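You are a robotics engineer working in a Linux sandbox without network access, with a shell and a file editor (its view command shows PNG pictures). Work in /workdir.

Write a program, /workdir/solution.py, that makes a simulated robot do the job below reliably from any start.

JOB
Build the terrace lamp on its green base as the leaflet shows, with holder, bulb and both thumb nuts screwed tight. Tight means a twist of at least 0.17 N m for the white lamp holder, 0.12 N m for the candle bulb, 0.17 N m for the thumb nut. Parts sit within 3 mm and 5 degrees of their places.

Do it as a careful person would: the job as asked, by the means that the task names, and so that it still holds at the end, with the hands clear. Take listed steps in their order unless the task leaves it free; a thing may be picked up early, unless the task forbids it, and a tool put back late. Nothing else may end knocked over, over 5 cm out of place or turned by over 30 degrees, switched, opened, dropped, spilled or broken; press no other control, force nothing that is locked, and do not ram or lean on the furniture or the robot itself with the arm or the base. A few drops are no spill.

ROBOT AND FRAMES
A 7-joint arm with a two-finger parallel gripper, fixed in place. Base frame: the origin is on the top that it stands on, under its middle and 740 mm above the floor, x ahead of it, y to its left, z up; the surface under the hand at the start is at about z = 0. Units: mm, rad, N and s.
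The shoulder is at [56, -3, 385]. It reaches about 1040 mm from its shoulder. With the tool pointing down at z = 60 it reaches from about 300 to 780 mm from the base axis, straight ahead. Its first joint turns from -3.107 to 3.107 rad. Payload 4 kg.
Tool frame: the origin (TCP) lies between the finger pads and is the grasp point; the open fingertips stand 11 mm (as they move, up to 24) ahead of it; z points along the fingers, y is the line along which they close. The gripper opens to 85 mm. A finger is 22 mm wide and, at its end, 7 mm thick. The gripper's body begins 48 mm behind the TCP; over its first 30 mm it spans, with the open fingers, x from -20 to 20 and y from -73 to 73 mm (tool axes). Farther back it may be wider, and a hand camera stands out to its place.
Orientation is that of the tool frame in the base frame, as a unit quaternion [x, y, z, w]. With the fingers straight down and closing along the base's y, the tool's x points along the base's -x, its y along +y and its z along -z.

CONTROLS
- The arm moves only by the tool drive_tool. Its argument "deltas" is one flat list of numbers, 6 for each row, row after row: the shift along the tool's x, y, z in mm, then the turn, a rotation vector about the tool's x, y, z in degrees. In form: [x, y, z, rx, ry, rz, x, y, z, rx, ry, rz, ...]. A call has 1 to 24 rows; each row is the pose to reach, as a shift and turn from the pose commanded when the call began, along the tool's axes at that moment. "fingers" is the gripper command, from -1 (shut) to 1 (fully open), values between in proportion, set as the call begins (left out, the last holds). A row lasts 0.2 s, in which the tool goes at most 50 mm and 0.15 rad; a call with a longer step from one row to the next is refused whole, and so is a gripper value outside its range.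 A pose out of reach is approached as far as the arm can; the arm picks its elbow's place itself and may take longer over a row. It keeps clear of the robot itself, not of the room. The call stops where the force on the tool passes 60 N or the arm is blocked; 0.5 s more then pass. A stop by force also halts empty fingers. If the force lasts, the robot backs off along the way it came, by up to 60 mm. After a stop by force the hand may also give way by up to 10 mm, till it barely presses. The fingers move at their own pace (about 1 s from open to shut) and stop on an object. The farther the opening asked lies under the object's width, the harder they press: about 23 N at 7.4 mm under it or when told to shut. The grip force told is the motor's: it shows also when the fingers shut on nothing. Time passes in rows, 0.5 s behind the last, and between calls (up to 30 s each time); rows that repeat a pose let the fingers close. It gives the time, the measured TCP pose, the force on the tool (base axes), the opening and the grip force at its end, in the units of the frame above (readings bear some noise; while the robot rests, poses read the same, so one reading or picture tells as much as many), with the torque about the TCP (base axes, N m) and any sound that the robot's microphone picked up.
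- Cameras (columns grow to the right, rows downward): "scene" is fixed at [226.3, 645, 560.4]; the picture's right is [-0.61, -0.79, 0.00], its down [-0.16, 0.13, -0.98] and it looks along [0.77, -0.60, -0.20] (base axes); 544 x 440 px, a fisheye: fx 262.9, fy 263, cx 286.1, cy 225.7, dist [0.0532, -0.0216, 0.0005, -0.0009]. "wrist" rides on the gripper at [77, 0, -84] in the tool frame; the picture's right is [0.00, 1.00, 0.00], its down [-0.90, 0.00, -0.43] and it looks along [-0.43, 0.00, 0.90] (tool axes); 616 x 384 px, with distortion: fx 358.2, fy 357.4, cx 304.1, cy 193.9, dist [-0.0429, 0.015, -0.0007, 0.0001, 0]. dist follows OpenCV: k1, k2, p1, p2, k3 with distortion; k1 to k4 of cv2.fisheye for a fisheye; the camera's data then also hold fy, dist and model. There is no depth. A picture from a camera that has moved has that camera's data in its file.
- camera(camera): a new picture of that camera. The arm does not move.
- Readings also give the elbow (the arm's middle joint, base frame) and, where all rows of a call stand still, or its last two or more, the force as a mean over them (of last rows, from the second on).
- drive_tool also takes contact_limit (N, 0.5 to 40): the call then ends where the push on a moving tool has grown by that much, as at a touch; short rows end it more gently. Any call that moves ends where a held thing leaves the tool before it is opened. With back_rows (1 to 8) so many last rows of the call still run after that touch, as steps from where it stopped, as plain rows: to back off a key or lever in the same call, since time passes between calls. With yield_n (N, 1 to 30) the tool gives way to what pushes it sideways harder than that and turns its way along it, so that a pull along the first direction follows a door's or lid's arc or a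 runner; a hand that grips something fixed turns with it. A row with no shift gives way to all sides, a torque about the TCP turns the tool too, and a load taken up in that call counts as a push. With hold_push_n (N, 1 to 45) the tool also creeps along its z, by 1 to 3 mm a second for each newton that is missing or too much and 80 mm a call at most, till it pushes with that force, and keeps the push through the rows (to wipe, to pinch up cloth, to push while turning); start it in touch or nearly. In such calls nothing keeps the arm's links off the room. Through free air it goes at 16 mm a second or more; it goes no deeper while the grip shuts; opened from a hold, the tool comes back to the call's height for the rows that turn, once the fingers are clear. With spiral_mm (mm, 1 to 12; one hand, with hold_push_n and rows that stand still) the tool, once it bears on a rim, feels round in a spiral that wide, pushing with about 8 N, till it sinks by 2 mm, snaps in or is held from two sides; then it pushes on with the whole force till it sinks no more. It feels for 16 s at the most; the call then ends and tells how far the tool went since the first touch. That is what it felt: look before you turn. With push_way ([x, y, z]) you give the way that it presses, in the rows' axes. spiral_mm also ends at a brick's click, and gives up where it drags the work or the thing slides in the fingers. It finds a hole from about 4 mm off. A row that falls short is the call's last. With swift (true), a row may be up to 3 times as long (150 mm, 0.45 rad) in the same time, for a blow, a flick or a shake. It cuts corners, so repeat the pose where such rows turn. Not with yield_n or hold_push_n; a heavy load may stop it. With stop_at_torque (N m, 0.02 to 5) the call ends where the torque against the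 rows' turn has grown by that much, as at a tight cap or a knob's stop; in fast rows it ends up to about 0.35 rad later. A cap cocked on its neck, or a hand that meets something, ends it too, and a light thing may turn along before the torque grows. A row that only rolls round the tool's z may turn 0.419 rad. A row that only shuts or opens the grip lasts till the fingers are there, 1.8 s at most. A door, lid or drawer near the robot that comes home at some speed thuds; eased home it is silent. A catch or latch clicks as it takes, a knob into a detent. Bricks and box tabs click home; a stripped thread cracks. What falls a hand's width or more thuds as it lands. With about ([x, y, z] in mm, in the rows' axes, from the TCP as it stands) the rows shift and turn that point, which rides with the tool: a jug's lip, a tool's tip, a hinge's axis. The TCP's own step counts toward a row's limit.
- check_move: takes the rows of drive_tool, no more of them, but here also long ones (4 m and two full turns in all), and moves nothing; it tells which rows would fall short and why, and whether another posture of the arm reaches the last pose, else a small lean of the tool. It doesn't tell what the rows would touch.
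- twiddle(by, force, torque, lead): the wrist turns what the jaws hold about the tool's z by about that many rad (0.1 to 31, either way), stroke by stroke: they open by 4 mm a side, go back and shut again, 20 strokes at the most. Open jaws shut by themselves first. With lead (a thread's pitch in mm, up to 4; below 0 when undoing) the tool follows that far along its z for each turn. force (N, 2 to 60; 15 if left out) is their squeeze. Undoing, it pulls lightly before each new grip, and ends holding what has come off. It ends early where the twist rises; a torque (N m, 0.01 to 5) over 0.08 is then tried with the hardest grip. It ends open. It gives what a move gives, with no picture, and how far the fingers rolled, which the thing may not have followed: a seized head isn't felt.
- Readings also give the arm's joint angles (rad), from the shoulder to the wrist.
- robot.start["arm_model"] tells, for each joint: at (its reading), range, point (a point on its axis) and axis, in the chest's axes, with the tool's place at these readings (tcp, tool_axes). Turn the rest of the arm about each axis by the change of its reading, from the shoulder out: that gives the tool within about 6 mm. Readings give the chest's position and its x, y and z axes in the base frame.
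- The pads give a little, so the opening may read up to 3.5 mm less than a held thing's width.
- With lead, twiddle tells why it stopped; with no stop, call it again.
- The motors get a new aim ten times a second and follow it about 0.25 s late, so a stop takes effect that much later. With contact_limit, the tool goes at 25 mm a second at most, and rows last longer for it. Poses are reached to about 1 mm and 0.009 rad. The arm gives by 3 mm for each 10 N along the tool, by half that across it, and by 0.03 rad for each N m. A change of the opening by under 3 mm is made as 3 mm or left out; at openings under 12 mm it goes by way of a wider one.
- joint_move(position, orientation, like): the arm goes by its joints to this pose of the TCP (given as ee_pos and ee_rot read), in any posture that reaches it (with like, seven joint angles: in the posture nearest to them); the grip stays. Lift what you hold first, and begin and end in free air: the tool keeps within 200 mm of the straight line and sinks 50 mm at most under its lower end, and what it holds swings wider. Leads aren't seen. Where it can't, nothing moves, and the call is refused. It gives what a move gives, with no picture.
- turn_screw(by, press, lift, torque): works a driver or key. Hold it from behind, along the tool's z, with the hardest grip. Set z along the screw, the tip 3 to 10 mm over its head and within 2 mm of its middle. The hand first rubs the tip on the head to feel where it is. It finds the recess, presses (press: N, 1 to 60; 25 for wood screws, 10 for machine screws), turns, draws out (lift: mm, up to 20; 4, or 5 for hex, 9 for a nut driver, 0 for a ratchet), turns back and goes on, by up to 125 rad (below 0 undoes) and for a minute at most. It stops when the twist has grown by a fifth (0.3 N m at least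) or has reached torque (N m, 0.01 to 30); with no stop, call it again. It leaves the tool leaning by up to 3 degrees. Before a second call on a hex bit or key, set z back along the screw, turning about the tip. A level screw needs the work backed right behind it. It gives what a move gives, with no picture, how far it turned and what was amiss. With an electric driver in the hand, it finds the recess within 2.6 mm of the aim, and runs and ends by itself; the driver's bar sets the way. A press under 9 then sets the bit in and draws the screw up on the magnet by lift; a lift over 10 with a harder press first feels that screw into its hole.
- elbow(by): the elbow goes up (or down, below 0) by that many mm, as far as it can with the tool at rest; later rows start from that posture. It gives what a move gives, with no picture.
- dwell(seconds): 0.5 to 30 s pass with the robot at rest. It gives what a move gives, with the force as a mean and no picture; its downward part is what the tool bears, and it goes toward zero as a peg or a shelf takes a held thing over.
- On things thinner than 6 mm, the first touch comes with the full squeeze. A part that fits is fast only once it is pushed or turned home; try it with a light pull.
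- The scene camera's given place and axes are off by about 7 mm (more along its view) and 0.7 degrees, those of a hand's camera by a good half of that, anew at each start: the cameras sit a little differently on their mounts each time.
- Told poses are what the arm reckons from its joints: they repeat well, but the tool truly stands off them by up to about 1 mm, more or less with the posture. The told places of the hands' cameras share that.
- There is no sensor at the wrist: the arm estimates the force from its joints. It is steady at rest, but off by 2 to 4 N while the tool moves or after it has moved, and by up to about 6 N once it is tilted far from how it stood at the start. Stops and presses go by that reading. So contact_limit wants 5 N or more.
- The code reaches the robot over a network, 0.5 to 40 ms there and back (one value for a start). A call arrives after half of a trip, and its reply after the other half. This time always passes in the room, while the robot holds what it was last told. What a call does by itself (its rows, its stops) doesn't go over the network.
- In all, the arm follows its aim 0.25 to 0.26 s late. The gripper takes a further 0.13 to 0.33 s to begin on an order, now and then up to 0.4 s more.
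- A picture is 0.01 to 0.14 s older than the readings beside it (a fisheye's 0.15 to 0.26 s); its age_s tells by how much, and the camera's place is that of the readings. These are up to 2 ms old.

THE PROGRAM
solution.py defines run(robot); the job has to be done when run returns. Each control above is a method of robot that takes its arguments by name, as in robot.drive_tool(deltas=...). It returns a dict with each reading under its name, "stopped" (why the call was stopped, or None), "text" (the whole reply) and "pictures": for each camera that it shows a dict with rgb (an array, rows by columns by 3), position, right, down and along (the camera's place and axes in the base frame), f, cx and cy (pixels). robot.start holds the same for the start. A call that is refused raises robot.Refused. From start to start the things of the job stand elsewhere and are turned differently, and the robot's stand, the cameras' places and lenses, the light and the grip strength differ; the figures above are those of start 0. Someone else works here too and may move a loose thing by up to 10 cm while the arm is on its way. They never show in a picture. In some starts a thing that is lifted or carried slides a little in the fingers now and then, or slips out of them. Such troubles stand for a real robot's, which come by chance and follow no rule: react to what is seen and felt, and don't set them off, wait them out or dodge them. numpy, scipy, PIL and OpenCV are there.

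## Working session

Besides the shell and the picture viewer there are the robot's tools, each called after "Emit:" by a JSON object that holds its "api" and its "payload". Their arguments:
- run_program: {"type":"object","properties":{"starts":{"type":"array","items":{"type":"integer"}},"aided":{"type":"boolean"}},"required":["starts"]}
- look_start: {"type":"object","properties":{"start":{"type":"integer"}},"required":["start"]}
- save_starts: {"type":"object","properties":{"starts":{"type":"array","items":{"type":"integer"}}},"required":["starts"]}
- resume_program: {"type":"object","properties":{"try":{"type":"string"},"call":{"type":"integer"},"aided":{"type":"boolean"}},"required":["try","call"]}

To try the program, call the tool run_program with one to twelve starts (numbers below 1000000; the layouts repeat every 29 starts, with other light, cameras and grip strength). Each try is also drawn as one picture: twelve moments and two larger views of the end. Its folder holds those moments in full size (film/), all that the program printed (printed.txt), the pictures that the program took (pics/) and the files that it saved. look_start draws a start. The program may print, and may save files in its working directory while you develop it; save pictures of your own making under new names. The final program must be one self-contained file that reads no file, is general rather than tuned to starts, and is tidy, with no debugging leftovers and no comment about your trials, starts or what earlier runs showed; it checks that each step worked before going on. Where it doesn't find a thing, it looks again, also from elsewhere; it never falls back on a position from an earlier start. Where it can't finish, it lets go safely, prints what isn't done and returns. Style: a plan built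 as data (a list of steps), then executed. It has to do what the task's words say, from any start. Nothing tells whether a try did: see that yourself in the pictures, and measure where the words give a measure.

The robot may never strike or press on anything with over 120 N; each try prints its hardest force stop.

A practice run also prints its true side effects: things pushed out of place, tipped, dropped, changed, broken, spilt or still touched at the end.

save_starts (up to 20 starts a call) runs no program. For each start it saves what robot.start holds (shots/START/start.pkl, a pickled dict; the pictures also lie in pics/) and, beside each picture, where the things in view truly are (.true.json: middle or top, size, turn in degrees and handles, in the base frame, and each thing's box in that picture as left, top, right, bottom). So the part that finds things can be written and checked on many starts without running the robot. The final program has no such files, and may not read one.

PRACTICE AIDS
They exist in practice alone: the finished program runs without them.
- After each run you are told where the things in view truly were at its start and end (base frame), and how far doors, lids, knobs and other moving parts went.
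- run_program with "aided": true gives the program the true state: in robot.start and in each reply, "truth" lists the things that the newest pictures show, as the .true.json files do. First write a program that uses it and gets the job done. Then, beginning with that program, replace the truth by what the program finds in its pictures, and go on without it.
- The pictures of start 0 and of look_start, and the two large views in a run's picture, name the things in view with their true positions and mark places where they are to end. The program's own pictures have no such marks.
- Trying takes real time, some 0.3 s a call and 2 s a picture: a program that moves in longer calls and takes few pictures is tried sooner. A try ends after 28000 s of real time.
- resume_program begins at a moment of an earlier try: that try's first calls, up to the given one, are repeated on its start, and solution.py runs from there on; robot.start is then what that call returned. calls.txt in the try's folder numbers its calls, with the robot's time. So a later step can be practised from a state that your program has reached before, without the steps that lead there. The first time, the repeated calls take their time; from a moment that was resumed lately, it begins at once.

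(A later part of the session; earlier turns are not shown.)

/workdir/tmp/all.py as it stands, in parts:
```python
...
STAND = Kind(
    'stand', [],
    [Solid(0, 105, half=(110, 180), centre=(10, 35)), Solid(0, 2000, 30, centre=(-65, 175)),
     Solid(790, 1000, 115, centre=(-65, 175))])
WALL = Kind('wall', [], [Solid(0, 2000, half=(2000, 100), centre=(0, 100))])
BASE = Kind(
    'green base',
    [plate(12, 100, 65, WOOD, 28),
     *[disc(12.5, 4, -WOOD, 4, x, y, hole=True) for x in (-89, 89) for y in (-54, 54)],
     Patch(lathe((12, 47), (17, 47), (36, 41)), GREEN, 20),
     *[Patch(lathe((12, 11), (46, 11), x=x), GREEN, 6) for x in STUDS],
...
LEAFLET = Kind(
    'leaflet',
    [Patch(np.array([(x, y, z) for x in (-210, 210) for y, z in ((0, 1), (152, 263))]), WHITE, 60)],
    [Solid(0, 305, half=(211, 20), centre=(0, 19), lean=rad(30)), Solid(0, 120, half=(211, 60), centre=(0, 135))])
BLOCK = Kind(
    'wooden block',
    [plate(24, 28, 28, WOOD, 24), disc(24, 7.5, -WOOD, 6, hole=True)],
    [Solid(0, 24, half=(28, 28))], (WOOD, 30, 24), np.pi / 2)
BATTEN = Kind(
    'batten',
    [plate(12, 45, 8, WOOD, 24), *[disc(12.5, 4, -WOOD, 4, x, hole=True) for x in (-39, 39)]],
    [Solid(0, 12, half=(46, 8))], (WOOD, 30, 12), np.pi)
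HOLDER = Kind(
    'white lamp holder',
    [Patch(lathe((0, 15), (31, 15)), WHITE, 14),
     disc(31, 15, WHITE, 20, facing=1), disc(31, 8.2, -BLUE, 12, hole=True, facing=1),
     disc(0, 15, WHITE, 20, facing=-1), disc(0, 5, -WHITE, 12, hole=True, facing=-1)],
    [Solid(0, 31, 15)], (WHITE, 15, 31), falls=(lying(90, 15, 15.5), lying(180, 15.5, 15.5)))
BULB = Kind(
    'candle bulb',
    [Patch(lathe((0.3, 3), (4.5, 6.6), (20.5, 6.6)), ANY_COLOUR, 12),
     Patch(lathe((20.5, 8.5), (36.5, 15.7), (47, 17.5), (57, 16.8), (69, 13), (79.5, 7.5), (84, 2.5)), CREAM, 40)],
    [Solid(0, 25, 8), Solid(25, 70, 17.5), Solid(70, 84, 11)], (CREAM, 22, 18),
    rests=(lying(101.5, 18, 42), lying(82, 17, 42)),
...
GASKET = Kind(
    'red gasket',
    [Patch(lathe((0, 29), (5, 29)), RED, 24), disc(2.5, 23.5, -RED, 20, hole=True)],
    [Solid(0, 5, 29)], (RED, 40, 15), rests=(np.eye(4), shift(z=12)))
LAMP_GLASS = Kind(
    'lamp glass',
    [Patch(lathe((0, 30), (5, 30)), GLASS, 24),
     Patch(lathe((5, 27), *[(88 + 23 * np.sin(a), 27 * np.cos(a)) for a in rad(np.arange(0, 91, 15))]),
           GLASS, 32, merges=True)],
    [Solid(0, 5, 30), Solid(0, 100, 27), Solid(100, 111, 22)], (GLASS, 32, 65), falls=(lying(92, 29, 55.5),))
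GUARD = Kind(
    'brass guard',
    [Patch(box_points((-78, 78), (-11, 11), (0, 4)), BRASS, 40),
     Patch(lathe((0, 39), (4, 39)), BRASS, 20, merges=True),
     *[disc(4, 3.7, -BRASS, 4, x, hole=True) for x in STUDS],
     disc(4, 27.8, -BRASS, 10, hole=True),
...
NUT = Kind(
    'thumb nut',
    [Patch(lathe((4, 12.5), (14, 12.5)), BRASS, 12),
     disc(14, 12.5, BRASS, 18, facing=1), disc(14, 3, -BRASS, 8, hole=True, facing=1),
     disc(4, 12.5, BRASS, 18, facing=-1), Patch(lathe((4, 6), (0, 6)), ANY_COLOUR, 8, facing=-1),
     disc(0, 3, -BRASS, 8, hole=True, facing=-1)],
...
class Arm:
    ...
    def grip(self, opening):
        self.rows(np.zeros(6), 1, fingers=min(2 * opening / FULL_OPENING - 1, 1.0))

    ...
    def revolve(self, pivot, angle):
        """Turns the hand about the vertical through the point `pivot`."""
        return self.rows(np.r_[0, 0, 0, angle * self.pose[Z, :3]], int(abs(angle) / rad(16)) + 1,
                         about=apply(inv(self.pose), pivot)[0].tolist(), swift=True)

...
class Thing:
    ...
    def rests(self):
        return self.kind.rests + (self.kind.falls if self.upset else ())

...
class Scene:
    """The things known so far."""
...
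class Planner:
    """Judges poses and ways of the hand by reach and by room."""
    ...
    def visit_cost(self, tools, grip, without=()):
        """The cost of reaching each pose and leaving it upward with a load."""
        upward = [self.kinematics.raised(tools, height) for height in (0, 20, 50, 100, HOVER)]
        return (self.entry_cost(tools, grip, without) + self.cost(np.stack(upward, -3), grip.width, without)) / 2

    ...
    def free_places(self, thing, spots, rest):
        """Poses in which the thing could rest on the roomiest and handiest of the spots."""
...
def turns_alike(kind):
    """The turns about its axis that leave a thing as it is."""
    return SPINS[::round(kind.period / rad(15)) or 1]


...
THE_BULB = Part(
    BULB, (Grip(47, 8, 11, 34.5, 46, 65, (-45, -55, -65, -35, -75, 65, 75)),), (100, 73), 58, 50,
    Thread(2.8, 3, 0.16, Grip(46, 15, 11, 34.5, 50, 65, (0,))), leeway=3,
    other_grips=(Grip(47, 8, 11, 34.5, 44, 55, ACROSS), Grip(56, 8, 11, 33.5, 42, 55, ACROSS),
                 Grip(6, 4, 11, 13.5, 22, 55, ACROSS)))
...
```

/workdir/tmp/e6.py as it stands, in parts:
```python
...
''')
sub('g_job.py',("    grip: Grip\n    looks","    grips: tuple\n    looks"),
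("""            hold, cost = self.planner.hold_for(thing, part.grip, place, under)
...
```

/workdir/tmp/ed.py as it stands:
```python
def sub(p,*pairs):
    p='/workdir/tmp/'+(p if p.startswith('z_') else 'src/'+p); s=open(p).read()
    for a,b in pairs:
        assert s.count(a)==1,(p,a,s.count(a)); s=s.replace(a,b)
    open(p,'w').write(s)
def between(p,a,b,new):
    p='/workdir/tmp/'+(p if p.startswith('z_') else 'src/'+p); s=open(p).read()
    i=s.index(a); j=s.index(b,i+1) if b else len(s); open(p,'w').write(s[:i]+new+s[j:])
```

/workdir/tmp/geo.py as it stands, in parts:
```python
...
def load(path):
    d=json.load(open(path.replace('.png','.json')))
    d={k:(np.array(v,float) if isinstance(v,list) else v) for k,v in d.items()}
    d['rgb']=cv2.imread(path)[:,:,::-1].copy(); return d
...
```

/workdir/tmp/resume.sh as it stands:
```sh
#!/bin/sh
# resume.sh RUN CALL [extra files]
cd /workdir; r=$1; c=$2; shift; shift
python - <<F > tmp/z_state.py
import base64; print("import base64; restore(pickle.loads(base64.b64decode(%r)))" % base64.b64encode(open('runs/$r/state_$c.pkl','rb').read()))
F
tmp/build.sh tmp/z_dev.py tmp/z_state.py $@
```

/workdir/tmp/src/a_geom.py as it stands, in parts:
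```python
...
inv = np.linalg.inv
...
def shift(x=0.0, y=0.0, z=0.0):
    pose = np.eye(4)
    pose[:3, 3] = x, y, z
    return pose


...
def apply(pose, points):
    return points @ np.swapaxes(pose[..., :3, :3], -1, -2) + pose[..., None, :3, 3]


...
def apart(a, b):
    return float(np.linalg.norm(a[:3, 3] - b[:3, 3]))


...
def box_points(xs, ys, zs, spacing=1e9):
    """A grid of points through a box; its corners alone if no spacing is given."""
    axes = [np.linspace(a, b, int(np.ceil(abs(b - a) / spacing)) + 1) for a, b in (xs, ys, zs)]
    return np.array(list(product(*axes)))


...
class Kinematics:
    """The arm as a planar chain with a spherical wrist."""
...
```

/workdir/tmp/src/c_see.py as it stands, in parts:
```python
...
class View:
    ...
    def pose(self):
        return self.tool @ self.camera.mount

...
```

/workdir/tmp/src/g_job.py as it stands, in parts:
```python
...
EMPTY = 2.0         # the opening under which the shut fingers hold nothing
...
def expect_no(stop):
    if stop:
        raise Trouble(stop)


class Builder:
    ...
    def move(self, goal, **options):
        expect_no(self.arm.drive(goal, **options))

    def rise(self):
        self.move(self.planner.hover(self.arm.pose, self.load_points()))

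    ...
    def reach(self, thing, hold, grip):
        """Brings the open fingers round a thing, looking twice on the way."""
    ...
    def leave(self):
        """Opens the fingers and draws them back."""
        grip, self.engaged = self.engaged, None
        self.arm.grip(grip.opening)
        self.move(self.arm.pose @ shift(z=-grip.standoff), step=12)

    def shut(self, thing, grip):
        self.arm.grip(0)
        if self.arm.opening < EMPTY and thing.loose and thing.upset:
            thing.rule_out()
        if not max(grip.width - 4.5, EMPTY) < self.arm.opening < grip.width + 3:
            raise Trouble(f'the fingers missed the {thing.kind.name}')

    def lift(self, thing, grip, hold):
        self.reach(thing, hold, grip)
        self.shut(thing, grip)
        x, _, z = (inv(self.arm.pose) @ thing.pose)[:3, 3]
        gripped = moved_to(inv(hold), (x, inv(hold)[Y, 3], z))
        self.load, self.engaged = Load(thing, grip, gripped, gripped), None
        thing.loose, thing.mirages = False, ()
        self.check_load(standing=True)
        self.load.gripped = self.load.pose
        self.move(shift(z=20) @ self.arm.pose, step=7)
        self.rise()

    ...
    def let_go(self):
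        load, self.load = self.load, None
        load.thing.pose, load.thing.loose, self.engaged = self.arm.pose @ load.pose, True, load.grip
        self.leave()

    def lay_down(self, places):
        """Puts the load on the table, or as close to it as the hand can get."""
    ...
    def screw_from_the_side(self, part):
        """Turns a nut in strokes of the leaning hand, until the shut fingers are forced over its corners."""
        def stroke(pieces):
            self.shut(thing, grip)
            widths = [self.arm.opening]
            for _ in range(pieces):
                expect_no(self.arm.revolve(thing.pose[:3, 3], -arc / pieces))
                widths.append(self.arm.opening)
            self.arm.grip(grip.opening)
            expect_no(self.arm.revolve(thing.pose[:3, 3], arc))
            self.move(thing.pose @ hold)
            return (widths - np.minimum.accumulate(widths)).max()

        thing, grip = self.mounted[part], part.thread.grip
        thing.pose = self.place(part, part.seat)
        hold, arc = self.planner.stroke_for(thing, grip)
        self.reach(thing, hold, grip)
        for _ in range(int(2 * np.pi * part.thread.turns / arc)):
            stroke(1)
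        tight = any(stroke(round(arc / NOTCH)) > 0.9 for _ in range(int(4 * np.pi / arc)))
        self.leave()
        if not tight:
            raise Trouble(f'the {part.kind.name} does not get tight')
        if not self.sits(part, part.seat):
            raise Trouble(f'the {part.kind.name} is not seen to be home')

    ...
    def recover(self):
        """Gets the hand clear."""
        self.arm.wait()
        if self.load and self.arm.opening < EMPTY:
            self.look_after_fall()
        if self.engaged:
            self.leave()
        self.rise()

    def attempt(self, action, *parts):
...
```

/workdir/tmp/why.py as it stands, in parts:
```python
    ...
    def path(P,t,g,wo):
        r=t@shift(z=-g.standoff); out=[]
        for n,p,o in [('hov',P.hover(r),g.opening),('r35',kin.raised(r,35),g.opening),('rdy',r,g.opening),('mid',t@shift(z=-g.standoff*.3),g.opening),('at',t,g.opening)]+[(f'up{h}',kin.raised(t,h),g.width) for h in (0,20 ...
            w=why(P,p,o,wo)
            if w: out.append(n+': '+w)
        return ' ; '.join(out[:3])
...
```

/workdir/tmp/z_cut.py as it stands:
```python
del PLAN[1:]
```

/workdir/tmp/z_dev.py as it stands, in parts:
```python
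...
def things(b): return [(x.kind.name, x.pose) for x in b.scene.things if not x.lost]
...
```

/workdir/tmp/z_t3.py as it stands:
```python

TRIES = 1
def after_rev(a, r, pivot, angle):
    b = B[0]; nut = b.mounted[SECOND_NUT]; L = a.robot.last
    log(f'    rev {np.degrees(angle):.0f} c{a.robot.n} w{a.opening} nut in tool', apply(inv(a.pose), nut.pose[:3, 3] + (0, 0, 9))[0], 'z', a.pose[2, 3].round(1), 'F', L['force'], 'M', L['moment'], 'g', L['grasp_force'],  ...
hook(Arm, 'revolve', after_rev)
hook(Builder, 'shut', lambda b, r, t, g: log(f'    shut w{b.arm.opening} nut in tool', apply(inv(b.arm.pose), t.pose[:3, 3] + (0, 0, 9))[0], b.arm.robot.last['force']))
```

```bash
cd /workdir && tail -60 runs/075_start337/log.txt | cut -c1-170
```

```text
    rev -75 c97 w24.4 nut in tool [-7.  -1.1 18.2] z 78.3 F [-0.4, -2.5, 0.9] M [-0.04, 0.23, 0.1] g 30.5 
    rev 75 c99 w33.2 nut in tool [-6.2  0.  19.4] z 79.0 F [-0.4, 0.4, 0.1] M [-0.08, 0.0, 0.15] g 0.1 
    shut w24.9 nut in tool [-6.5 -0.3 19.4] [0.3, 1.0, 0.1]
    rev -75 c102 w24.9 nut in tool [-7.4 -1.3 18.4] z 78.6 F [1.8, -3.1, 1.6] M [-0.33, -0.01, 0.15] g 30.5 
    rev 75 c104 w33.7 nut in tool [-8.7  0.5 18.1] z 78.9 F [0.1, 0.1, 1.3] M [0.02, 0.24, 0.36] g 0.0 
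    shut w23.1 nut in tool [-5.8 -0.3 19.1] [0.0, 0.3, 0.6]
    rev -75 c107 w23.1 nut in tool [-6.8 -1.2 18.4] z 78.4 F [1.8, -2.7, 1.6] M [0.03, 0.1, 0.16] g 30.4 
    rev 75 c109 w33.2 nut in tool [-6.7  0.6 19.1] z 78.9 F [0.6, 1.2, -0.2] M [-0.07, 0.19, 0.18] g 0.0 
    shut w24.4 nut in tool [-7.  -0.1 19.1] [-0.2, 0.4, 0.9]
    rev -75 c112 w24.4 nut in tool [-8.4 -1.2 18.3] z 78.9 F [2.7, -1.4, -0.1] M [-0.28, 0.17, 0.2] g 30.9 
    rev 75 c114 w33.2 nut in tool [-6.6 -0.7 19.1] z 78.9 F [-0.1, 1.1, 0.4] M [-0.14, 0.07, 0.18] g 0.0 
    shut w24.9 nut in tool [-5.9 -0.2 18.7] [0.0, 0.4, 1.7]
    rev -75 c117 w24.9 nut in tool [-6.9 -1.2 17.9] z 78.0 F [2.9, -3.8, 1.1] M [0.13, 0.01, 0.06] g 30.9 
    rev 75 c119 w32.8 nut in tool [-7.6  0.9 18.5] z 78.8 F [0.6, -0.3, 0.8] M [-0.09, 0.32, 0.39] g 0.0 
    shut w24.0 nut in tool [-6.7 -0.5 19.2] [0.2, 0.7, 1.0]
    rev -75 c122 w23.1 nut in tool [-7.7 -1.1 18.6] z 78.9 F [3.2, -1.1, 0.9] M [-0.25, 0.34, 0.13] g 30.4 
    rev 75 c124 w33.2 nut in tool [-6.4 -1.1 19.3] z 79.0 F [-0.7, 0.6, -0.5] M [-0.16, 0.03, 0.27] g 0.0 
    shut w24.4 nut in tool [-5.5 -0.2 18.8] [0.8, -1.1, 1.3]
    rev -75 c127 w24.4 nut in tool [-6.3 -1.1 18.1] z 77.9 F [1.7, -3.8, 1.6] M [-0.1, 0.2, 0.08] g 31.0 
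    rev 75 c129 w33.2 nut in tool [-8.1  0.5 18.5] z 79.0 F [0.6, 0.8, 0.3] M [-0.14, 0.08, 0.03] g 0.1 
    shut w24.9 nut in tool [-5.6 -0.2 18.8] [-0.4, -0.4, 1.1]
    rev -75 c132 w24.9 nut in tool [-6.5 -1.4 17.8] z 77.7 F [1.9, -1.9, 0.0] M [-0.04, 0.26, 0.42] g 30.4 
    rev 75 c134 w33.7 nut in tool [-4.9 -0.2 19.7] z 78.7 F [0.2, 0.3, 0.3] M [-0.12, 0.23, 0.23] g 0.0 
    shut w23.1 nut in tool [-7.4 -0.4 19.2] [0.8, -0.5, -0.3]
    rev -75 c137 w23.1 nut in tool [-8.4 -1.3 18.4] z 79.1 F [2.4, -3.1, 1.7] M [-0.1, 0.1, 0.09] g 30.5 
    rev 75 c139 w33.2 nut in tool [-8.4  1.2 18.1] z 78.8 F [-1.8, -0.6, -0.3] M [0.01, -0.14, 0.39] g 0.0 
    shut w24.9 nut in tool [-6.5 -0.2 19. ] [0.2, 1.2, 0.1]
    rev -75 c142 w24.4 nut in tool [-7.4 -1.1 18.3] z 78.5 F [0.2, -2.5, 1.2] M [-0.23, -0.01, 0.27] g 30.7 
    rev 75 c144 w33.7 nut in tool [-6.7  0.2 19.4] z 79.2 F [-1.6, 1.1, -0.7] M [-0.17, 0.04, 0.29] g 0.0 
    shut w24.9 nut in tool [-6.2 -0.3 18.5] [-0.9, 1.1, 1.9]
    rev -75 c147 w24.9 nut in tool [-7.2 -1.  17.8] z 78.0 F [2.0, -2.2, 0.7] M [-0.29, 0.29, 0.22] g 31.0 
    rev 75 c149 w32.8 nut in tool [-6.7 -0.4 18.7] z 78.6 F [-1.0, 1.8, 0.6] M [-0.47, 0.03, 0.12] g 0.1 
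    shut w23.1 nut in tool [-5.9 -0.3 19.2] [-0.8, 2.1, 0.5]
    rev -75 c152 w23.1 nut in tool [-7.  -1.2 18.5] z 78.5 F [1.2, -2.8, 0.0] M [-0.23, 0.28, 0.33] g 30.8 
    rev 75 c154 w33.2 nut in tool [-6.9 -0.2 19.9] z 79.8 F [0.6, 0.4, 1.3] M [-0.37, 0.45, 0.34] g 0.0 
    shut w24.9 nut in tool [-5.7 -0.2 18.3] [-0.3, 0.6, 0.2]
    rev -75 c157 w23.1 nut in tool [-5.8 -1.1 17.9] z 77.5 F [2.0, -3.3, 0.6] M [-0.05, 0.39, 0.47] g 30.3 
    rev 75 c159 w33.2 nut in tool [-4.5 -0.1 18.8] z 77.8 F [-0.7, 0.7, 0.0] M [-0.06, 0.26, 0.08] g 0.0 
    shut w24.9 nut in tool [-6.6 -0.3 19. ] [-0.7, 0.3, 0.3]
    rev -75 c162 w23.1 nut in tool [-11.5  -1.   16.7] z 78.8 F [7.9, -5.6, -0.2] M [-0.23, -0.11, 0.15] g 30.5 
    rev 75 c164 w33.2 nut in tool [-10.8   4.1  17.3] z 79.1 F [-0.2, -0.5, 0.1] M [-0.02, 0.04, 0.03] g 0.1 
    shut w24.9 nut in tool [-5.9 -0.2 19.1] [1.2, -0.6, 0.8]
    rev -5 c167 w24.9 nut in tool [-6.8 -0.3 18.5] z 78.5 F [1.3, 0.0, 1.2] M [-0.3, -0.33, 0.15] g 30.3 
    rev -5 c168 w24.9 nut in tool [-6.  -0.4 18.7] z 78.3 F [3.4, -1.5, 1.3] M [-0.26, 0.14, 0.28] g 31.0 
    rev -5 c169 w24.9 nut in tool [-6.1 -0.5 18.7] z 78.3 F [2.7, -0.9, 0.9] M [-0.22, 0.23, 0.29] g 30.2 
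    rev -5 c170 w24.4 nut in tool [-6.  -0.7 18.6] z 78.2 F [2.9, -1.6, 1.0] M [-0.09, 0.35, 0.2] g 30.7 
    rev -5 c171 w23.5 nut in tool [-6.5 -0.8 18.4] z 78.2 F [3.2, -1.1, -0.1] M [-0.23, -0.02, 0.16] g 30.5 
    rev -5 c172 w23.1 nut in tool [-6.  -0.8 18.6] z 78.2 F [1.7, -2.5, 1.6] M [-0.23, 0.17, 0.35] g 30.8 
    rev -5 c173 w23.5 nut in tool [-6.  -1.  18.4] z 78.0 F [3.5, -3.3, 1.4] M [-0.05, 0.03, 0.46] g 30.3 
    rev -5 c174 w24.4 nut in tool [-6.2 -1.  18.1] z 77.9 F [3.6, -3.3, 0.4] M [-0.02, 0.12, 0.49] g 30.9 
    rev -5 c175 w24.9 nut in tool [-7.1 -1.2 17.9] z 78.1 F [5.3, -1.6, -0.1] M [-0.19, 0.01, 0.74] g 30.9 
    rev -5 c176 w24.9 nut in tool [-8.  -1.1 17.4] z 78.0 F [6.0, -3.6, 0.0] M [-0.1, 0.15, 0.47] g 31.1 
    rev -5 c177 w24.9 nut in tool [-7.3 -1.1 17.7] z 77.9 F [4.7, -2.6, 1.4] M [-0.25, 0.28, 0.32] g 30.8 
    rev -5 c178 w24.9 nut in tool [-6.7 -1.1 18.1] z 78.1 F [4.1, -1.3, 1.4] M [-0.36, 0.26, 0.0] g 30.8 
    rev -5 c179 w24.4 nut in tool [-5.9 -1.2 18.5] z 78.1 F [1.3, -1.9, 1.2] M [-0.16, 0.12, 0.37] g 30.6 
    rev -5 c180 w24.0 nut in tool [-4.9 -1.2 19.1] z 78.2 F [0.5, -0.9, 0.8] M [0.08, 0.03, -0.05] g 30.2 
    rev -5 c181 w23.1 nut in tool [-4.8 -1.3 19.1] z 78.2 F [0.4, -0.7, 0.8] M [-0.03, 0.28, 0.26] g 30.9 
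    rev 75 c183 w33.2 nut in tool [-5.  -0.3 19.4] z 78.6 F [-1.3, 1.6, 0.4] M [-0.2, -0.01, 0.23] g 0.0 
   inspect p3 [-0.1 -0.2  2.5  0.1 -0. ] 0.66 1.0 [([444.0, 180.0, 57.0], 0)]
   inspect p4 [ 0.  -0.1  0.2  0.   0. ] 0.98 0.24 [([444.0, 180.0, 57.0], 0)]
```

```bash
cd /workdir && cat > /tmp/e2.py <<'E'
import sys; sys.path.insert(0,'/workdir/tmp')
from ed import *
sub('g_job.py',
('''        def stroke(pieces):
            self.shut(thing, grip)
            widths = [self.arm.opening]
            for _ in range(pieces):
                expect_no(self.arm.revolve(thing.pose[:3, 3], -arc / pieces))
                widths.append(self.arm.opening)
            self.arm.grip(grip.opening)
            expect_no(self.arm.revolve(thing.pose[:3, 3], arc))
            self.move(thing.pose @ hold)
            return''','''        def stroke(pieces):
            """Gives how far the fingers were forced apart. Where they slide off, the hand draws back."""
            if not self.engaged:
                self.reach(thing, hold, grip)
            self.shut(thing, grip)
            widths = [self.arm.opening]
            for _ in range(pieces):
                stop = self.arm.revolve(thing.pose[:3, 3], -arc / pieces)
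                if self.arm.opening < EMPTY:
                    self.recover()
                    break
                expect_no(stop)
                widths.append(self.arm.opening)
            else:
                self.arm.grip(grip.opening)
                expect_no(self.arm.revolve(thing.pose[:3, 3], arc))
                self.move(thing.pose @ hold)
            return'''),
('''        self.reach(thing, hold, grip)
        for _ in range(int(2 * np.pi * part.thread.turns / arc)):
            stroke(1)
''','''        for _ in range(int(2 * np.pi * part.thread.turns / arc)):
            stroke(1)
            if not self.engaged:    # the fingers slide off a nut that is home
                break
'''),
('''        """Opens the fingers and draws them back."""
        grip, self.engaged = self.engaged, None
        self.arm.grip(grip.opening)
        self.move(self.arm.pose @ shift(z=-grip.standoff), step=12)
''','''        """Opens the fingers and draws them back from what they are round."""
        grip, self.engaged = self.engaged, None
        if grip:
            self.arm.grip(grip.opening)
            self.move(self.arm.pose @ shift(z=-grip.standoff), step=12)
'''),
('''        if self.engaged:
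            self.leave()
        self.rise()
''','''        self.leave()
        self.rise()
'''))
E
python /tmp/e2.py && tmp/resume.sh 074_start337 1017 tmp/z_cut.py tmp/z_t3.py
cat > tmp/aside1.py <<'E'
import pickle, sys, types, numpy as np, time, glob
src=''.join(open(f).read() for f in sorted(glob.glob('/workdir/tmp/src/*.py')))
m=types.ModuleType('m'); sys.modules['m']=m; exec(src, m.__dict__); globals().update(m.__dict__)
R=[r for r in pickle.load(open('/workdir/runs/073_start337/rec.pkl','rb')) if r['tag']=='load'][-1]
S=pickle.load(open(sorted(glob.glob('/workdir/runs/073_start337/state_80.pkl'))[0],'rb'))
KN={k.name:k for k in (STAND,WALL,BASE,LEAFLET,BLOCK,BATTEN,HOLDER,BULB,GASKET,LAMP_GLASS,GUARD,NUT)}
kin=Kinematics.__new__(Kinematics); vars(kin).update(S['kin'])
sc=Scene(); sc.things[:]=[Thing(KN[n],*r) for n,*r in S['things']]
pl=Planner(kin,sc); th=[t for t in sc.things if t.kind is BULB][0]; th.pose=R['pose']
lp=inv(R['tool'])@R['pose']
spots=apply(S['front'], box_points((-210, 210), (-130, -220), (0, 0), spacing=35))
P=pl.free_places(th,spots,BULB.rests[0])
for gap in (0,5,12,25):
    t=time.time(); pp=np.concatenate([shift(z=gap)@p@turns_alike(BULB) for p in P])
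    c=pl.visit_cost(pp@inv(lp),THE_BULB.grips[0],[th]); print(gap,len(pp),np.isfinite(c).sum(),c.min(),time.time()-t)
E
OMP_NUM_THREADS=1 python tmp/aside1.py
```

```text
1781 solution.py
0 960 0 inf 1.648561954498291
5 960 15 0.07106679835432769 1.3954181671142578
12 960 47 0.07239719585327907 1.159348726272583
25 960 78 0.07521404812030164 1.2645280361175537
```

Emit:
{"api": "resume_program", "payload": {"try": "074_start337", "call": 1017, "aided": true}}

```text
start 337: the program ran to its end; ended at 2013 s after 102 calls; force stops 0; side effects: none; picture: runs/076_start337/film.png
truly, at the start (base frame, mm): red gasket middle [690.0, 120.0, 15.0], turned 90.0 degrees; lamp glass middle [310.0, 46.0, 56.0], turned -144.0 degrees; brass guard middle [332.0, 305.0, 64.0], turned 83.0 degrees; white lamp holder middle [439.0, 309.0, 16.0], turned 176.0 degrees; candle bulb middle [723.0, 214.0, 18.0], turned 119.0 degrees; thumb nut middle [497.0, 353.0, 7.0], turned 99.0 degrees; thumb nut middle [509.0, 39.0, 7.0], turned 107.0 degrees
truly, at the end (base frame, mm): red gasket middle [511.0, 180.0, 39.0], turned 142.0 degrees; lamp glass middle [511.0, 181.0, 97.0], turned -93.0 degrees; brass guard middle [511.0, 181.0, 110.0], turned 0.0 degrees; white lamp holder middle [510.0, 180.0, 52.0], turned 123.0 degrees; candle bulb middle [510.0, 180.0, 92.0], turned 54.0 degrees; thumb nut middle [444.0, 180.0, 57.0], turned 155.0 degrees; thumb nut middle [510.0, -17.0, 12.0], turned 177.0 degrees; leaflet middle [570.0, -120.0, 133.0], turned 179.0 degrees
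The lamp is built.
```

```bash
cd /workdir && cat runs/076_start337/log.txt | cut -c1-170 | head -90
```

```text
== screw the second thumb nut tight c1 t1877.2 cpu1
  reach thumb nut [442.5 179.3  78.9] lean 25 q [ 0.3  0.8  0.   2.4  0.4 -0.5  0. ] c1
   reached err [ 0.   0.9 -0.2] tilt 0
    shut w24.9 nut in tool [-6.2 -0.  19.1] [0.0, 0.4, 1.0]
    rev -75 c16 w23.1 nut in tool [-9.1 -1.  17.7] z 78.7 F [5.9, -3.1, 1.3] M [-0.09, 0.04, 0.24] g 30.8 
    rev 75 c18 w33.2 nut in tool [-8.9  2.8 18.1] z 79.0 F [0.0, 0.7, 0.3] M [-0.22, 0.13, 0.26] g 0.1 
    shut w24.9 nut in tool [-6.5 -0.1 18.5] [-0.8, 1.7, 0.7]
    rev -75 c21 w23.1 nut in tool [-11.2  -0.8  16.5] z 78.5 F [6.6, -4.4, 0.0] M [-0.39, -0.07, 0.23] g 30.5 
    rev 75 c23 w33.2 nut in tool [-10.3   4.1  17.8] z 79.4 F [0.3, -0.4, 0.2] M [-0.12, 0.02, 0.42] g 0.1 
    shut w24.9 nut in tool [-6.1 -0.  18.6] [0.0, -0.7, 1.2]
    rev -75 c26 w23.1 nut in tool [-9.7 -0.9 16.7] z 78.1 F [5.1, -3.8, 1.0] M [-0.43, 0.28, 0.13] g 30.4 
    rev 75 c28 w33.2 nut in tool [-9.1  3.  17.9] z 78.9 F [-1.2, 0.3, 0.4] M [-0.14, 0.08, -0.02] g 0.0 
    shut w24.9 nut in tool [-6.6  0.  18.2] [-0.1, 0.2, 1.3]
    rev -75 c31 w23.1 nut in tool [-9.7 -0.7 16.5] z 77.9 F [4.5, -5.6, 0.2] M [-0.13, 0.01, 0.29] g 30.1 
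    rev 75 c33 w33.2 nut in tool [-9.5  3.  16.8] z 78.1 F [-0.4, 0.0, 0.5] M [0.03, 0.06, 0.33] g 0.0 
    shut w24.9 nut in tool [-6.3  0.2 19.5] [1.3, 0.4, 0.2]
    rev -75 c36 w22.9 nut in tool [-16.6  -0.5  15.1] z 79.7 F [13.3, -10.4, 0.6] M [-0.2, -0.16, 0.61] g 30.1 
    rev 75 c38 w34.3 nut in tool [-14.8   6.3  16.3] z 80.0 F [4.1, -7.5, 0.8] M [-0.05, -0.07, 0.29] g 3.9 
    shut w24.9 nut in tool [-5.9 -0.2 19.2] [2.7, -4.2, 2.6]
    rev -75 c41 w23.1 nut in tool [-3.2 -0.7 20. ] z 78.3 F [1.1, -3.0, 0.7] M [-0.14, 0.15, 0.11] g 30.5 
    rev 75 c43 w33.2 nut in tool [-1.9  2.4 20.4] z 78.2 F [-1.4, -0.4, 0.3] M [-0.05, -0.05, -0.08] g 0.0 
    shut w24.9 nut in tool [-5.8 -0.1 19.1] [-0.9, 1.4, 0.4]
    rev -75 c46 w23.1 nut in tool [-9.7 -1.  17.4] z 78.7 F [5.9, -5.1, 0.1] M [-0.25, 0.07, 0.35] g 30.4 
    rev 75 c48 w33.2 nut in tool [-9.   3.5 17.4] z 78.4 F [0.3, -0.2, 0.3] M [-0.06, 0.14, 0.09] g 0.1 
    shut w24.9 nut in tool [-7.   0.1 19.3] [-2.9, 2.1, 1.2]
    rev -75 c51 w0.0 nut in tool [-23.5   2.6  16.9] z 84.5 F [17.1, -10.7, 8.4] M [-0.38, -0.41, 0.35] g 20.4 
  reach thumb nut [442.1 179.3  78.9] lean 25 q [ 0.3  0.8  0.   2.4  0.4 -0.5  0. ] c55
   reached err [ 0.2  1.3 -0.2] tilt 0
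    shut w24.4 nut in tool [-6.1 -0.1 19.2] [1.7, -1.5, 2.6]
    rev -5 c71 w24.9 nut in tool [-6.5 -0.3 19. ] z 78.8 F [1.6, -2.0, 0.4] M [-0.1, 0.03, 0.33] g 30.9 
    rev -5 c72 w24.9 nut in tool [-6.1 -0.4 19.2] z 78.8 F [3.2, -2.3, 1.0] M [-0.26, 0.09, 0.39] g 31.1 
    rev -5 c73 w24.9 nut in tool [-6.2 -0.5 19.1] z 78.8 F [2.3, -1.6, 1.5] M [-0.33, 0.19, -0.04] g 30.8 
    rev -5 c74 w24.9 nut in tool [-5.9 -0.7 19.2] z 78.7 F [1.1, -1.3, 2.0] M [-0.25, 0.2, 0.21] g 30.7 
    rev -5 c75 w24.4 nut in tool [-5.5 -0.8 19.3] z 78.6 F [1.9, -3.2, 1.5] M [-0.19, 0.05, 0.28] g 31.2 
    rev -5 c76 w23.5 nut in tool [-5.8 -0.9 19.1] z 78.6 F [2.6, -1.6, 1.1] M [-0.16, 0.29, 0.1] g 30.5 
    rev -5 c77 w23.1 nut in tool [-5.2 -1.  19.5] z 78.7 F [1.5, -3.8, 1.9] M [-0.21, 0.18, 0.36] g 30.7 
    rev -5 c78 w23.1 nut in tool [-5.3 -1.1 19.4] z 78.7 F [0.4, -4.1, 1.4] M [-0.11, -0.01, 0.59] g 30.8 
    rev -5 c79 w23.5 nut in tool [-5.8 -1.1 19.3] z 78.8 F [2.4, -2.9, 1.9] M [-0.42, 0.37, 0.63] g 30.4 
    rev -5 c80 w24.0 nut in tool [-6.2 -1.2 19.2] z 78.8 F [4.2, -2.6, 0.9] M [-0.44, -0.08, 0.56] g 30.7 
    rev -5 c81 w24.4 nut in tool [-7.1 -1.1 18.7] z 78.8 F [4.4, -4.1, 0.9] M [-0.58, -0.05, 0.59] g 30.3 
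    rev -5 c82 w24.9 nut in tool [-7.9 -1.3 18.2] z 78.7 F [5.3, -4.0, 0.3] M [-0.31, -0.21, 0.4] g 30.7 
    rev -5 c83 w24.9 nut in tool [-7.3 -1.4 18.3] z 78.5 F [4.6, -4.9, 0.2] M [-0.17, -0.2, 0.3] g 30.6 
    rev -5 c84 w24.9 nut in tool [-6.5 -1.4 18.6] z 78.4 F [2.8, -2.2, 2.9] M [-0.07, 0.01, 0.27] g 30.3 
    rev -5 c85 w24.4 nut in tool [-5.6 -1.3 19.2] z 78.6 F [3.1, -3.0, 0.8] M [-0.13, 0.25, 0.08] g 30.3 
    rev 75 c87 w33.7 nut in tool [-5.1 -1.  20.3] z 79.4 F [-0.1, 0.2, 0.7] M [-0.31, 0.23, 0.43] g 0.1 
   inspect p5 [-0.1 -0.3  2.6  0.1 -0. ] 0.65 1.0 [([444.0, 180.0, 57.0], 0)]
   inspect p6 [ 0.  -0.1  0.4  0.   0. ] 0.99 0.21 [([444.0, 180.0, 57.0], 0)]
```

```bash
cd /workdir && cat tmp/src/a_geom.py tmp/src/b_things.py
```

```text
"""Builds the terrace lamp on its green base.

Lengths are in mm and angles in rad. A pose is a 4 x 4 matrix in the robot's base frame.
Every part has its origin in the middle of its foot and its z along its axis.
"""
from dataclasses import dataclass
from functools import cached_property, lru_cache
from itertools import chain, islice, product

import cv2
import numpy as np
from scipy.ndimage import gaussian_filter1d
from scipy.spatial.transform import Rotation

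X, Y, Z = 0, 1, 2
rad = np.radians
inv = np.linalg.inv


class Trouble(Exception):
    """Something did not go as it should; the text says what."""


# ---------------------------------------------------------------- geometry

def shift(x=0.0, y=0.0, z=0.0):
    pose = np.eye(4)
    pose[:3, 3] = x, y, z
    return pose


def turn(axis, angle):
    """The turn about X, Y or Z; an array of angles gives an array of poses."""
    pose = np.tile(np.eye(4), np.shape(angle) + (1, 1))
    a, b = (axis + 1) % 3, (axis + 2) % 3
    pose[..., a, a] = pose[..., b, b] = np.cos(angle)
    pose[..., b, a] = np.sin(angle)
    pose[..., a, b] = -np.sin(angle)
    return pose


def from_vector(vector):
    """The pose of a shift followed by a rotation vector."""
    pose = shift(*vector[:3])
    pose[:3, :3] = Rotation.from_rotvec(vector[3:]).as_matrix()
    return pose


def to_vector(pose):
    return np.r_[pose[:3, 3], Rotation.from_matrix(pose[:3, :3]).as_rotvec()]


def apply(pose, points):
    return points @ np.swapaxes(pose[..., :3, :3], -1, -2) + pose[..., None, :3, 3]


def moved_to(pose, position):
    pose = pose.copy()
    pose[..., :3, 3] = position
    return pose


def wrap(angle):
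    return (angle + np.pi) % (2 * np.pi) - np.pi


def bearing(vector):
    return np.arctan2(vector[..., Y], vector[..., X])


def apart(a, b):
    return float(np.linalg.norm(a[:3, 3] - b[:3, 3]))


def slant(pose):
    """The angle between a pose's z and the vertical."""
    return float(np.arccos(np.clip(pose[Z, Z], -1, 1)))


def pointing(heading, lean):
    """A hand that points down, its camera toward `heading`, its fingers swung that way by `lean`."""
    return turn(Z, heading) @ turn(Y, -lean) @ turn(X, np.pi)


def box_points(xs, ys, zs, spacing=1e9):
    """A grid of points through a box; its corners alone if no spacing is given."""
    axes = [np.linspace(a, b, int(np.ceil(abs(b - a) / spacing)) + 1) for a, b in (xs, ys, zs)]
    return np.array(list(product(*axes)))


def lathe(*profile, x=0.0, y=0.0, count=48):
    """Points on circles about an upright axis, from (height, radius) pairs."""
    angle = np.linspace(0, 2 * np.pi, count, endpoint=False)
    return np.concatenate([np.c_[x + r * np.cos(angle), y + r * np.sin(angle), np.full(count, h)]
                           for h, r in profile])


@dataclass(frozen=True)
class Solid:
    """An upright prism for keeping clear of: a rectangle of half sides `half`, grown by `radius`."""
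    low: float
    high: float
    radius: float = 0.0
    half: tuple = (0.0, 0.0)
    centre: tuple = (0.0, 0.0)
    lean: float = 0.0       # tips it toward y

    def distance(self, points):
        if self.lean:
            points = apply(turn(X, self.lean), points)
        dx = np.abs(points[..., X] - self.centre[X]) - self.half[X]
        dy = np.abs(points[..., Y] - self.centre[Y]) - self.half[Y]
        side = np.hypot(np.maximum(dx, 0), np.maximum(dy, 0)) + np.minimum(np.maximum(dx, dy), 0) - self.radius
        end = np.maximum(self.low - points[..., Z], points[..., Z] - self.high)
        return np.hypot(np.maximum(side, 0), np.maximum(end, 0)) + np.minimum(np.maximum(side, end), 0)

    def points(self):
        """Points on the surface."""
        heights = np.linspace(self.low, self.high, int((self.high - self.low) / 25) + 2)
        ring = lathe(*[(h, self.radius + 1e-6) for h in heights], count=12)
        ring[:, :2] += np.sign(ring[:, :2]) * self.half + self.centre
        return apply(turn(X, -self.lean), ring)


# ---------------------------------------------------------------- the robot's shape

UPPER_ARM, FOREARM, WRIST_TO_TCP = 420.8, 314.3, 309.5
ELBOW_BEND = (0.30, 2.47)       # the range of joint 4 that leaves room for small moves
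CAMERA = shift(77, 0, -85) @ turn(Y, rad(-25.4)) @ turn(Z, np.pi / 2)
FULL_OPENING = 85.0


def fingertip(opening):
    """How far the fingertips stand ahead of the TCP; they swing on 57 mm links."""
    return np.sqrt(57.15 ** 2 - (opening / 2 - 5) ** 2) - 32.7


def finger_boxes(opening):
    """The boxes that make up both fingers, each with the room to leave round it."""
    y, z = opening / 2, fingertip(opening)
    finger = [((-8, 8), (y, y + 7), (z - 3, z), 2.0),
              ((-11, 11), (y, y + 7), (z - 37, z - 3), 2.0),
              ((-9, 9), (y + 7, y + 14.5), (z - 37, z - 8), 2.0),
              ((-19, 19), (y + 3, y + 22), (z - 50, z - 37), 4.0),
              ((-12, 12), (y + 20, y + 32), (-50, z - 45), 4.0)]
    return [(xs, (side * ys[0], side * ys[1]), zs, room) for side in (1, -1) for xs, ys, zs, room in finger]


@lru_cache
def hand_points(opening):
    """Points all over the hand in the tool frame, and the room to leave round each."""
    body = [((-20, 20), (-70, 70), (-90, -50), 6.0),
            ((-58, -33), (-20, 20), (-122, -85), 8.0),
            ((65, 100), (-15, 15), (-120, -83), 8.0),
            ((37, 80), (-45, 45), (-165, -145), 10.0)]
    groups = [(box_points(*box[:3], spacing=11), box[3]) for box in finger_boxes(opening)]
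    groups += [(box_points(*box[:3], spacing=20), box[3]) for box in body]
    groups.append((np.outer(np.arange(-120, -WRIST_TO_TCP - 20, -32), (0, 0, 1)), 56.0))
    return (np.concatenate([points for points, _ in groups]),
            np.concatenate([np.full(len(points), room) for points, room in groups]))


def flipped(joints):
    """The other posture of the wrist that gives the same pose."""
    return joints * (1, 1, 1, 1, 1, -1, 1) + (0, 0, 0, 0, np.pi, 0, np.pi)


def nearest(joints, before):
    """The posture nearest to `before` that gives the same pose as `joints`."""
    nearer = np.where(np.cos(joints - before)[..., 4:5] < 0, flipped(joints), joints)
    return before + wrap(nearer - before)


def twist(joints):
    """How far the wrist is wound up."""
    return joints[..., 4] ** 2 + 0.5 * joints[..., 6] ** 2


class Kinematics:
    """The arm as a planar chain with a spherical wrist."""

    def __init__(self, start):
        model = start['arm_model']
        points = np.array(model['point']) @ np.array(start['chest axes']) + start['chest position']
        self.shoulder = np.r_[points[0, :2], points[1, Z]]
        self.limits = np.transpose(model['range']) + [[0.05], [-0.05]]

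    def forward(self, joints):
        """The poses of the tool and the places of the wrist and the elbow."""
        q = np.moveaxis(np.asarray(joints), -1, 0)
        elbow = shift(*self.shoulder) @ turn(Z, q[0]) @ turn(Y, q[1]) @ shift(z=UPPER_ARM)
        wrist = elbow @ turn(Z, -q[2]) @ turn(Y, q[3]) @ shift(z=FOREARM)
        tool = wrist @ turn(Z, -q[4]) @ turn(Y, q[5]) @ shift(z=WRIST_TO_TCP) @ turn(Z, np.pi - q[6])
        return tool, wrist[..., :3, 3], elbow[..., :3, 3]

    def wrist_of(self, tool):
        """The wrist's place, seen from the shoulder."""
        return tool[..., :3, 3] - WRIST_TO_TCP * tool[..., :3, Z] - self.shoulder

    def inverse(self, tool):
        """The joint angles with the elbow up, and whether they are well inside their ranges."""
        wrist = self.wrist_of(tool)
        out, up = np.hypot(wrist[..., X], wrist[..., Y]), wrist[..., Z]
        cosine = (out ** 2 + up ** 2 - UPPER_ARM ** 2 - FOREARM ** 2) / (2 * UPPER_ARM * FOREARM)
        q1, q4 = bearing(wrist), np.arccos(np.clip(cosine, -1, 1))
        q2 = np.arctan2(out, up) - np.arctan2(FOREARM * np.sin(q4), UPPER_ARM + FOREARM * np.cos(q4))
        rest = turn(Y, -q2 - q4) @ turn(Z, -q1) @ tool
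        q5, q6 = -bearing(rest[..., :3, Z]), np.arccos(np.clip(rest[..., Z, Z], -1, 1))
        q7 = np.pi - bearing((turn(Y, -q6) @ turn(Z, q5) @ rest)[..., :3, X])
        joints = wrap(np.stack([q1, q2, np.zeros_like(q1), q4, q5, q6, q7], -1))
        other = wrap(flipped(joints))
        joints = np.where((twist(other) < twist(joints))[..., None], other, joints)
        return joints, self.inside(joints) & (q4 > ELBOW_BEND[0]) & (q4 < ELBOW_BEND[1]) & (out > 150)

    def inside(self, joints):
        return ((joints > self.limits[0]) & (joints < self.limits[1])).all(-1)

    def follow(self, paths):
        """The joint angles along paths of the tool, without flips of the wrist, and which paths can be gone."""
        joints, reached = self.inverse(paths)
        postures = np.moveaxis(joints, -2, 0)
        for before, now in zip(postures, postures[1:]):
            now[...] = nearest(now, before)
        return joints, (reached & self.inside(joints)).all(-1)

    def raised(self, tool, height):
        """The pose lifted by `height`, and moved in or out if the arm could not reach it."""
        tool = tool.copy()
        tool[..., Z, 3] += height
        wrist = self.wrist_of(tool)
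        out = np.hypot(wrist[..., X], wrist[..., Y])
        near, far = (np.sqrt(np.maximum(reach ** 2 - wrist[..., Z] ** 2, 170 ** 2)) for reach in (280, 725))
        tool[..., :2, 3] += (np.clip(out, near, far) / out - 1)[..., None] * wrist[..., :2]
        return tool


# ---------------------------------------------------------------- what the things look like

# Weights of red, green and blue by which a material exceeds its surroundings by 1 or more,
# in a picture whose table is (1, 1, 1).
WHITE = np.array([1.0, 1.0, 1.0])
BRASS = np.array([2.0, 1.2, -2.2])
CREAM = np.array([1.6, 1.4, -0.8])
RED = np.array([3.0, -3.0, 0.0])
GREEN = np.array([-2.5, 0.5, 0.0])
GLASS = np.array([-5.0, 4.0, 4.0])
WOOD = np.array([4.0, 0.5, -3.0])
BLUE = np.array([-0.5, 0.0, 2.5])
ANY_COLOUR = np.zeros(3)


@dataclass(frozen=True, eq=False)
class Patch:
    """A convex piece of a thing whose outline shows. It covers the patches listed before it."""
    points: np.ndarray
    colour: np.ndarray
    samples: int
    hole: bool = False      # it covers nothing
    merges: bool = False    # no border shows between it and the patches before
    facing: int = 0         # 1 or -1 if it shows only from above or from below its first point


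def disc(height, radius, colour, samples, x=0.0, y=0.0, **flags):
    return Patch(lathe((height, radius), x=x, y=y), colour, samples, **flags)


def lying(tilt, height, middle, spin=0):
    """The pose of a thing tipped by `tilt` degrees, the point `middle` of its axis at that height."""
    return shift(z=height) @ turn(Y, rad(tilt)) @ turn(Z, rad(spin)) @ shift(z=-middle)


def plate(height, half_x, half_y, colour, samples):
    return Patch(box_points((-half_x, half_x), (-half_y, half_y), (height, height)), colour, samples)


@dataclass(frozen=True, eq=False)
class Kind:
    """A kind of thing: how it looks, what room it takes and how it lies on the table."""
    name: str
    patches: list
    solids: list
    blob: tuple = None                  # its colour, radius and middle height, seen from afar
    period: float = 0.0                 # the turn about its axis after which it is the same; 0 if round
    rests: tuple = (np.eye(4),)
    falls: tuple = ()                   # how else it may lie after a fall, on its side first
    ridges: np.ndarray = None           # lines of points that run across a thread

    @cached_property
    def clouds(self):
        return [solid.points() for solid in self.solids]

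    @cached_property
    def hull(self):
        return np.concatenate(self.clouds)


STUDS = (-66.0, 66.0)
BOARD_TOP = 12.0
BOARD = Solid(0, BOARD_TOP + 1, half=(100, 65))

STAND = Kind(
    'stand', [],
    [Solid(0, 105, half=(110, 180), centre=(10, 35)), Solid(0, 2000, 30, centre=(-65, 175)),
     Solid(790, 1000, 115, centre=(-65, 175))])

WALL = Kind('wall', [], [Solid(0, 2000, half=(2000, 100), centre=(0, 100))])

BASE = Kind(
    'green base',
    [plate(12, 100, 65, WOOD, 28),
     *[disc(12.5, 4, -WOOD, 4, x, y, hole=True) for x in (-89, 89) for y in (-54, 54)],
     Patch(lathe((12, 47), (17, 47), (36, 41)), GREEN, 20),
     *[Patch(lathe((12, 11), (46, 11), x=x), GREEN, 6) for x in STUDS],
     *[Patch(lathe((46, 3), (59, 3), (60, 2.2), x=x), BRASS, 4) for x in STUDS],
     Patch(lathe((38, 4.2), (43.7, 4.2)), BRASS, 4)],
    [BOARD, Solid(0, 36, 47), Solid(0, 48, 22.5), Solid(0, 36, half=(11, 62)),
     Solid(0, 36, 8, half=(66, 0)), *[Solid(0, 46, 11, centre=(x, 0)) for x in STUDS],
     *[Solid(0, 60, 3, centre=(x, 0)) for x in STUDS]],
    (GREEN + (0, 2, 0), 45, 36), np.pi)

LEAFLET = Kind(
    'leaflet',
    [Patch(np.array([(x, y, z) for x in (-210, 210) for y, z in ((0, 1), (152, 263))]), WHITE, 60)],
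    [Solid(0, 305, half=(211, 20), centre=(0, 19), lean=rad(30)), Solid(0, 120, half=(211, 60), centre=(0, 135))])

BLOCK = Kind(
    'wooden block',
    [plate(24, 28, 28, WOOD, 24), disc(24, 7.5, -WOOD, 6, hole=True)],
    [Solid(0, 24, half=(28, 28))], (WOOD, 30, 24), np.pi / 2)

BATTEN = Kind(
    'batten',
    [plate(12, 45, 8, WOOD, 24), *[disc(12.5, 4, -WOOD, 4, x, hole=True) for x in (-39, 39)]],
    [Solid(0, 12, half=(46, 8))], (WOOD, 30, 12), np.pi)

HOLDER = Kind(
    'white lamp holder',
    [Patch(lathe((0, 15), (31, 15)), WHITE, 14),
     disc(31, 15, WHITE, 20, facing=1), disc(31, 8.2, -BLUE, 12, hole=True, facing=1),
     disc(0, 15, WHITE, 20, facing=-1), disc(0, 5, -WHITE, 12, hole=True, facing=-1)],
    [Solid(0, 31, 15)], (WHITE, 15, 31), falls=(lying(90, 15, 15.5), lying(180, 15.5, 15.5)))

BULB = Kind(
    'candle bulb',
    [Patch(lathe((0.3, 3), (4.5, 6.6), (20.5, 6.6)), ANY_COLOUR, 12),
     Patch(lathe((20.5, 8.5), (36.5, 15.7), (47, 17.5), (57, 16.8), (69, 13), (79.5, 7.5), (84, 2.5)), CREAM, 40)],
    [Solid(0, 25, 8), Solid(25, 70, 17.5), Solid(70, 84, 11)], (CREAM, 22, 18),
    rests=(lying(101.5, 18, 42), lying(82, 17, 42)),
    ridges=box_points((-4, 4), (-4, 4), (0, 0), spacing=2)[:, None] + np.outer(np.arange(5, 18), (0, 0, 1)))

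GASKET = Kind(
    'red gasket',
    [Patch(lathe((0, 29), (5, 29)), RED, 24), disc(2.5, 23.5, -RED, 20, hole=True)],
    [Solid(0, 5, 29)], (RED, 40, 15), rests=(np.eye(4), shift(z=12)))

LAMP_GLASS = Kind(
    'lamp glass',
    [Patch(lathe((0, 30), (5, 30)), GLASS, 24),
     Patch(lathe((5, 27), *[(88 + 23 * np.sin(a), 27 * np.cos(a)) for a in rad(np.arange(0, 91, 15))]),
           GLASS, 32, merges=True)],
    [Solid(0, 5, 30), Solid(0, 100, 27), Solid(100, 111, 22)], (GLASS, 32, 65), falls=(lying(92, 29, 55.5),))

GUARD = Kind(
    'brass guard',
    [Patch(box_points((-78, 78), (-11, 11), (0, 4)), BRASS, 40),
     Patch(lathe((0, 39), (4, 39)), BRASS, 20, merges=True),
     *[disc(4, 3.7, -BRASS, 4, x, hole=True) for x in STUDS],
     disc(4, 27.8, -BRASS, 10, hole=True),
     Patch(lathe((113, 12), (127, 12)), BRASS, 24)],
    [Solid(0, 4, half=(78, 11)), Solid(0, 4, 39), Solid(0, 96, 34.5), Solid(96, 106, 29), Solid(106, 113, 22),
     Solid(113, 127, 12)],
    (BRASS, 50, 20), np.pi,
    falls=(lying(94.6, 35, 50, 79), lying(94.6, 35, 50, -79), lying(119, 46.7, 50, 10.5), lying(119, 46.7, 50, -10.5)))

NUT = Kind(
    'thumb nut',
    [Patch(lathe((4, 12.5), (14, 12.5)), BRASS, 12),
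     disc(14, 12.5, BRASS, 18, facing=1), disc(14, 3, -BRASS, 8, hole=True, facing=1),
     disc(4, 12.5, BRASS, 18, facing=-1), Patch(lathe((4, 6), (0, 6)), ANY_COLOUR, 8, facing=-1),
     disc(0, 3, -BRASS, 8, hole=True, facing=-1)],
    [Solid(0, 14, 12.5)], (BRASS, 13, 14), falls=(lying(90, 12, 7), lying(180, 7, 7)))
```

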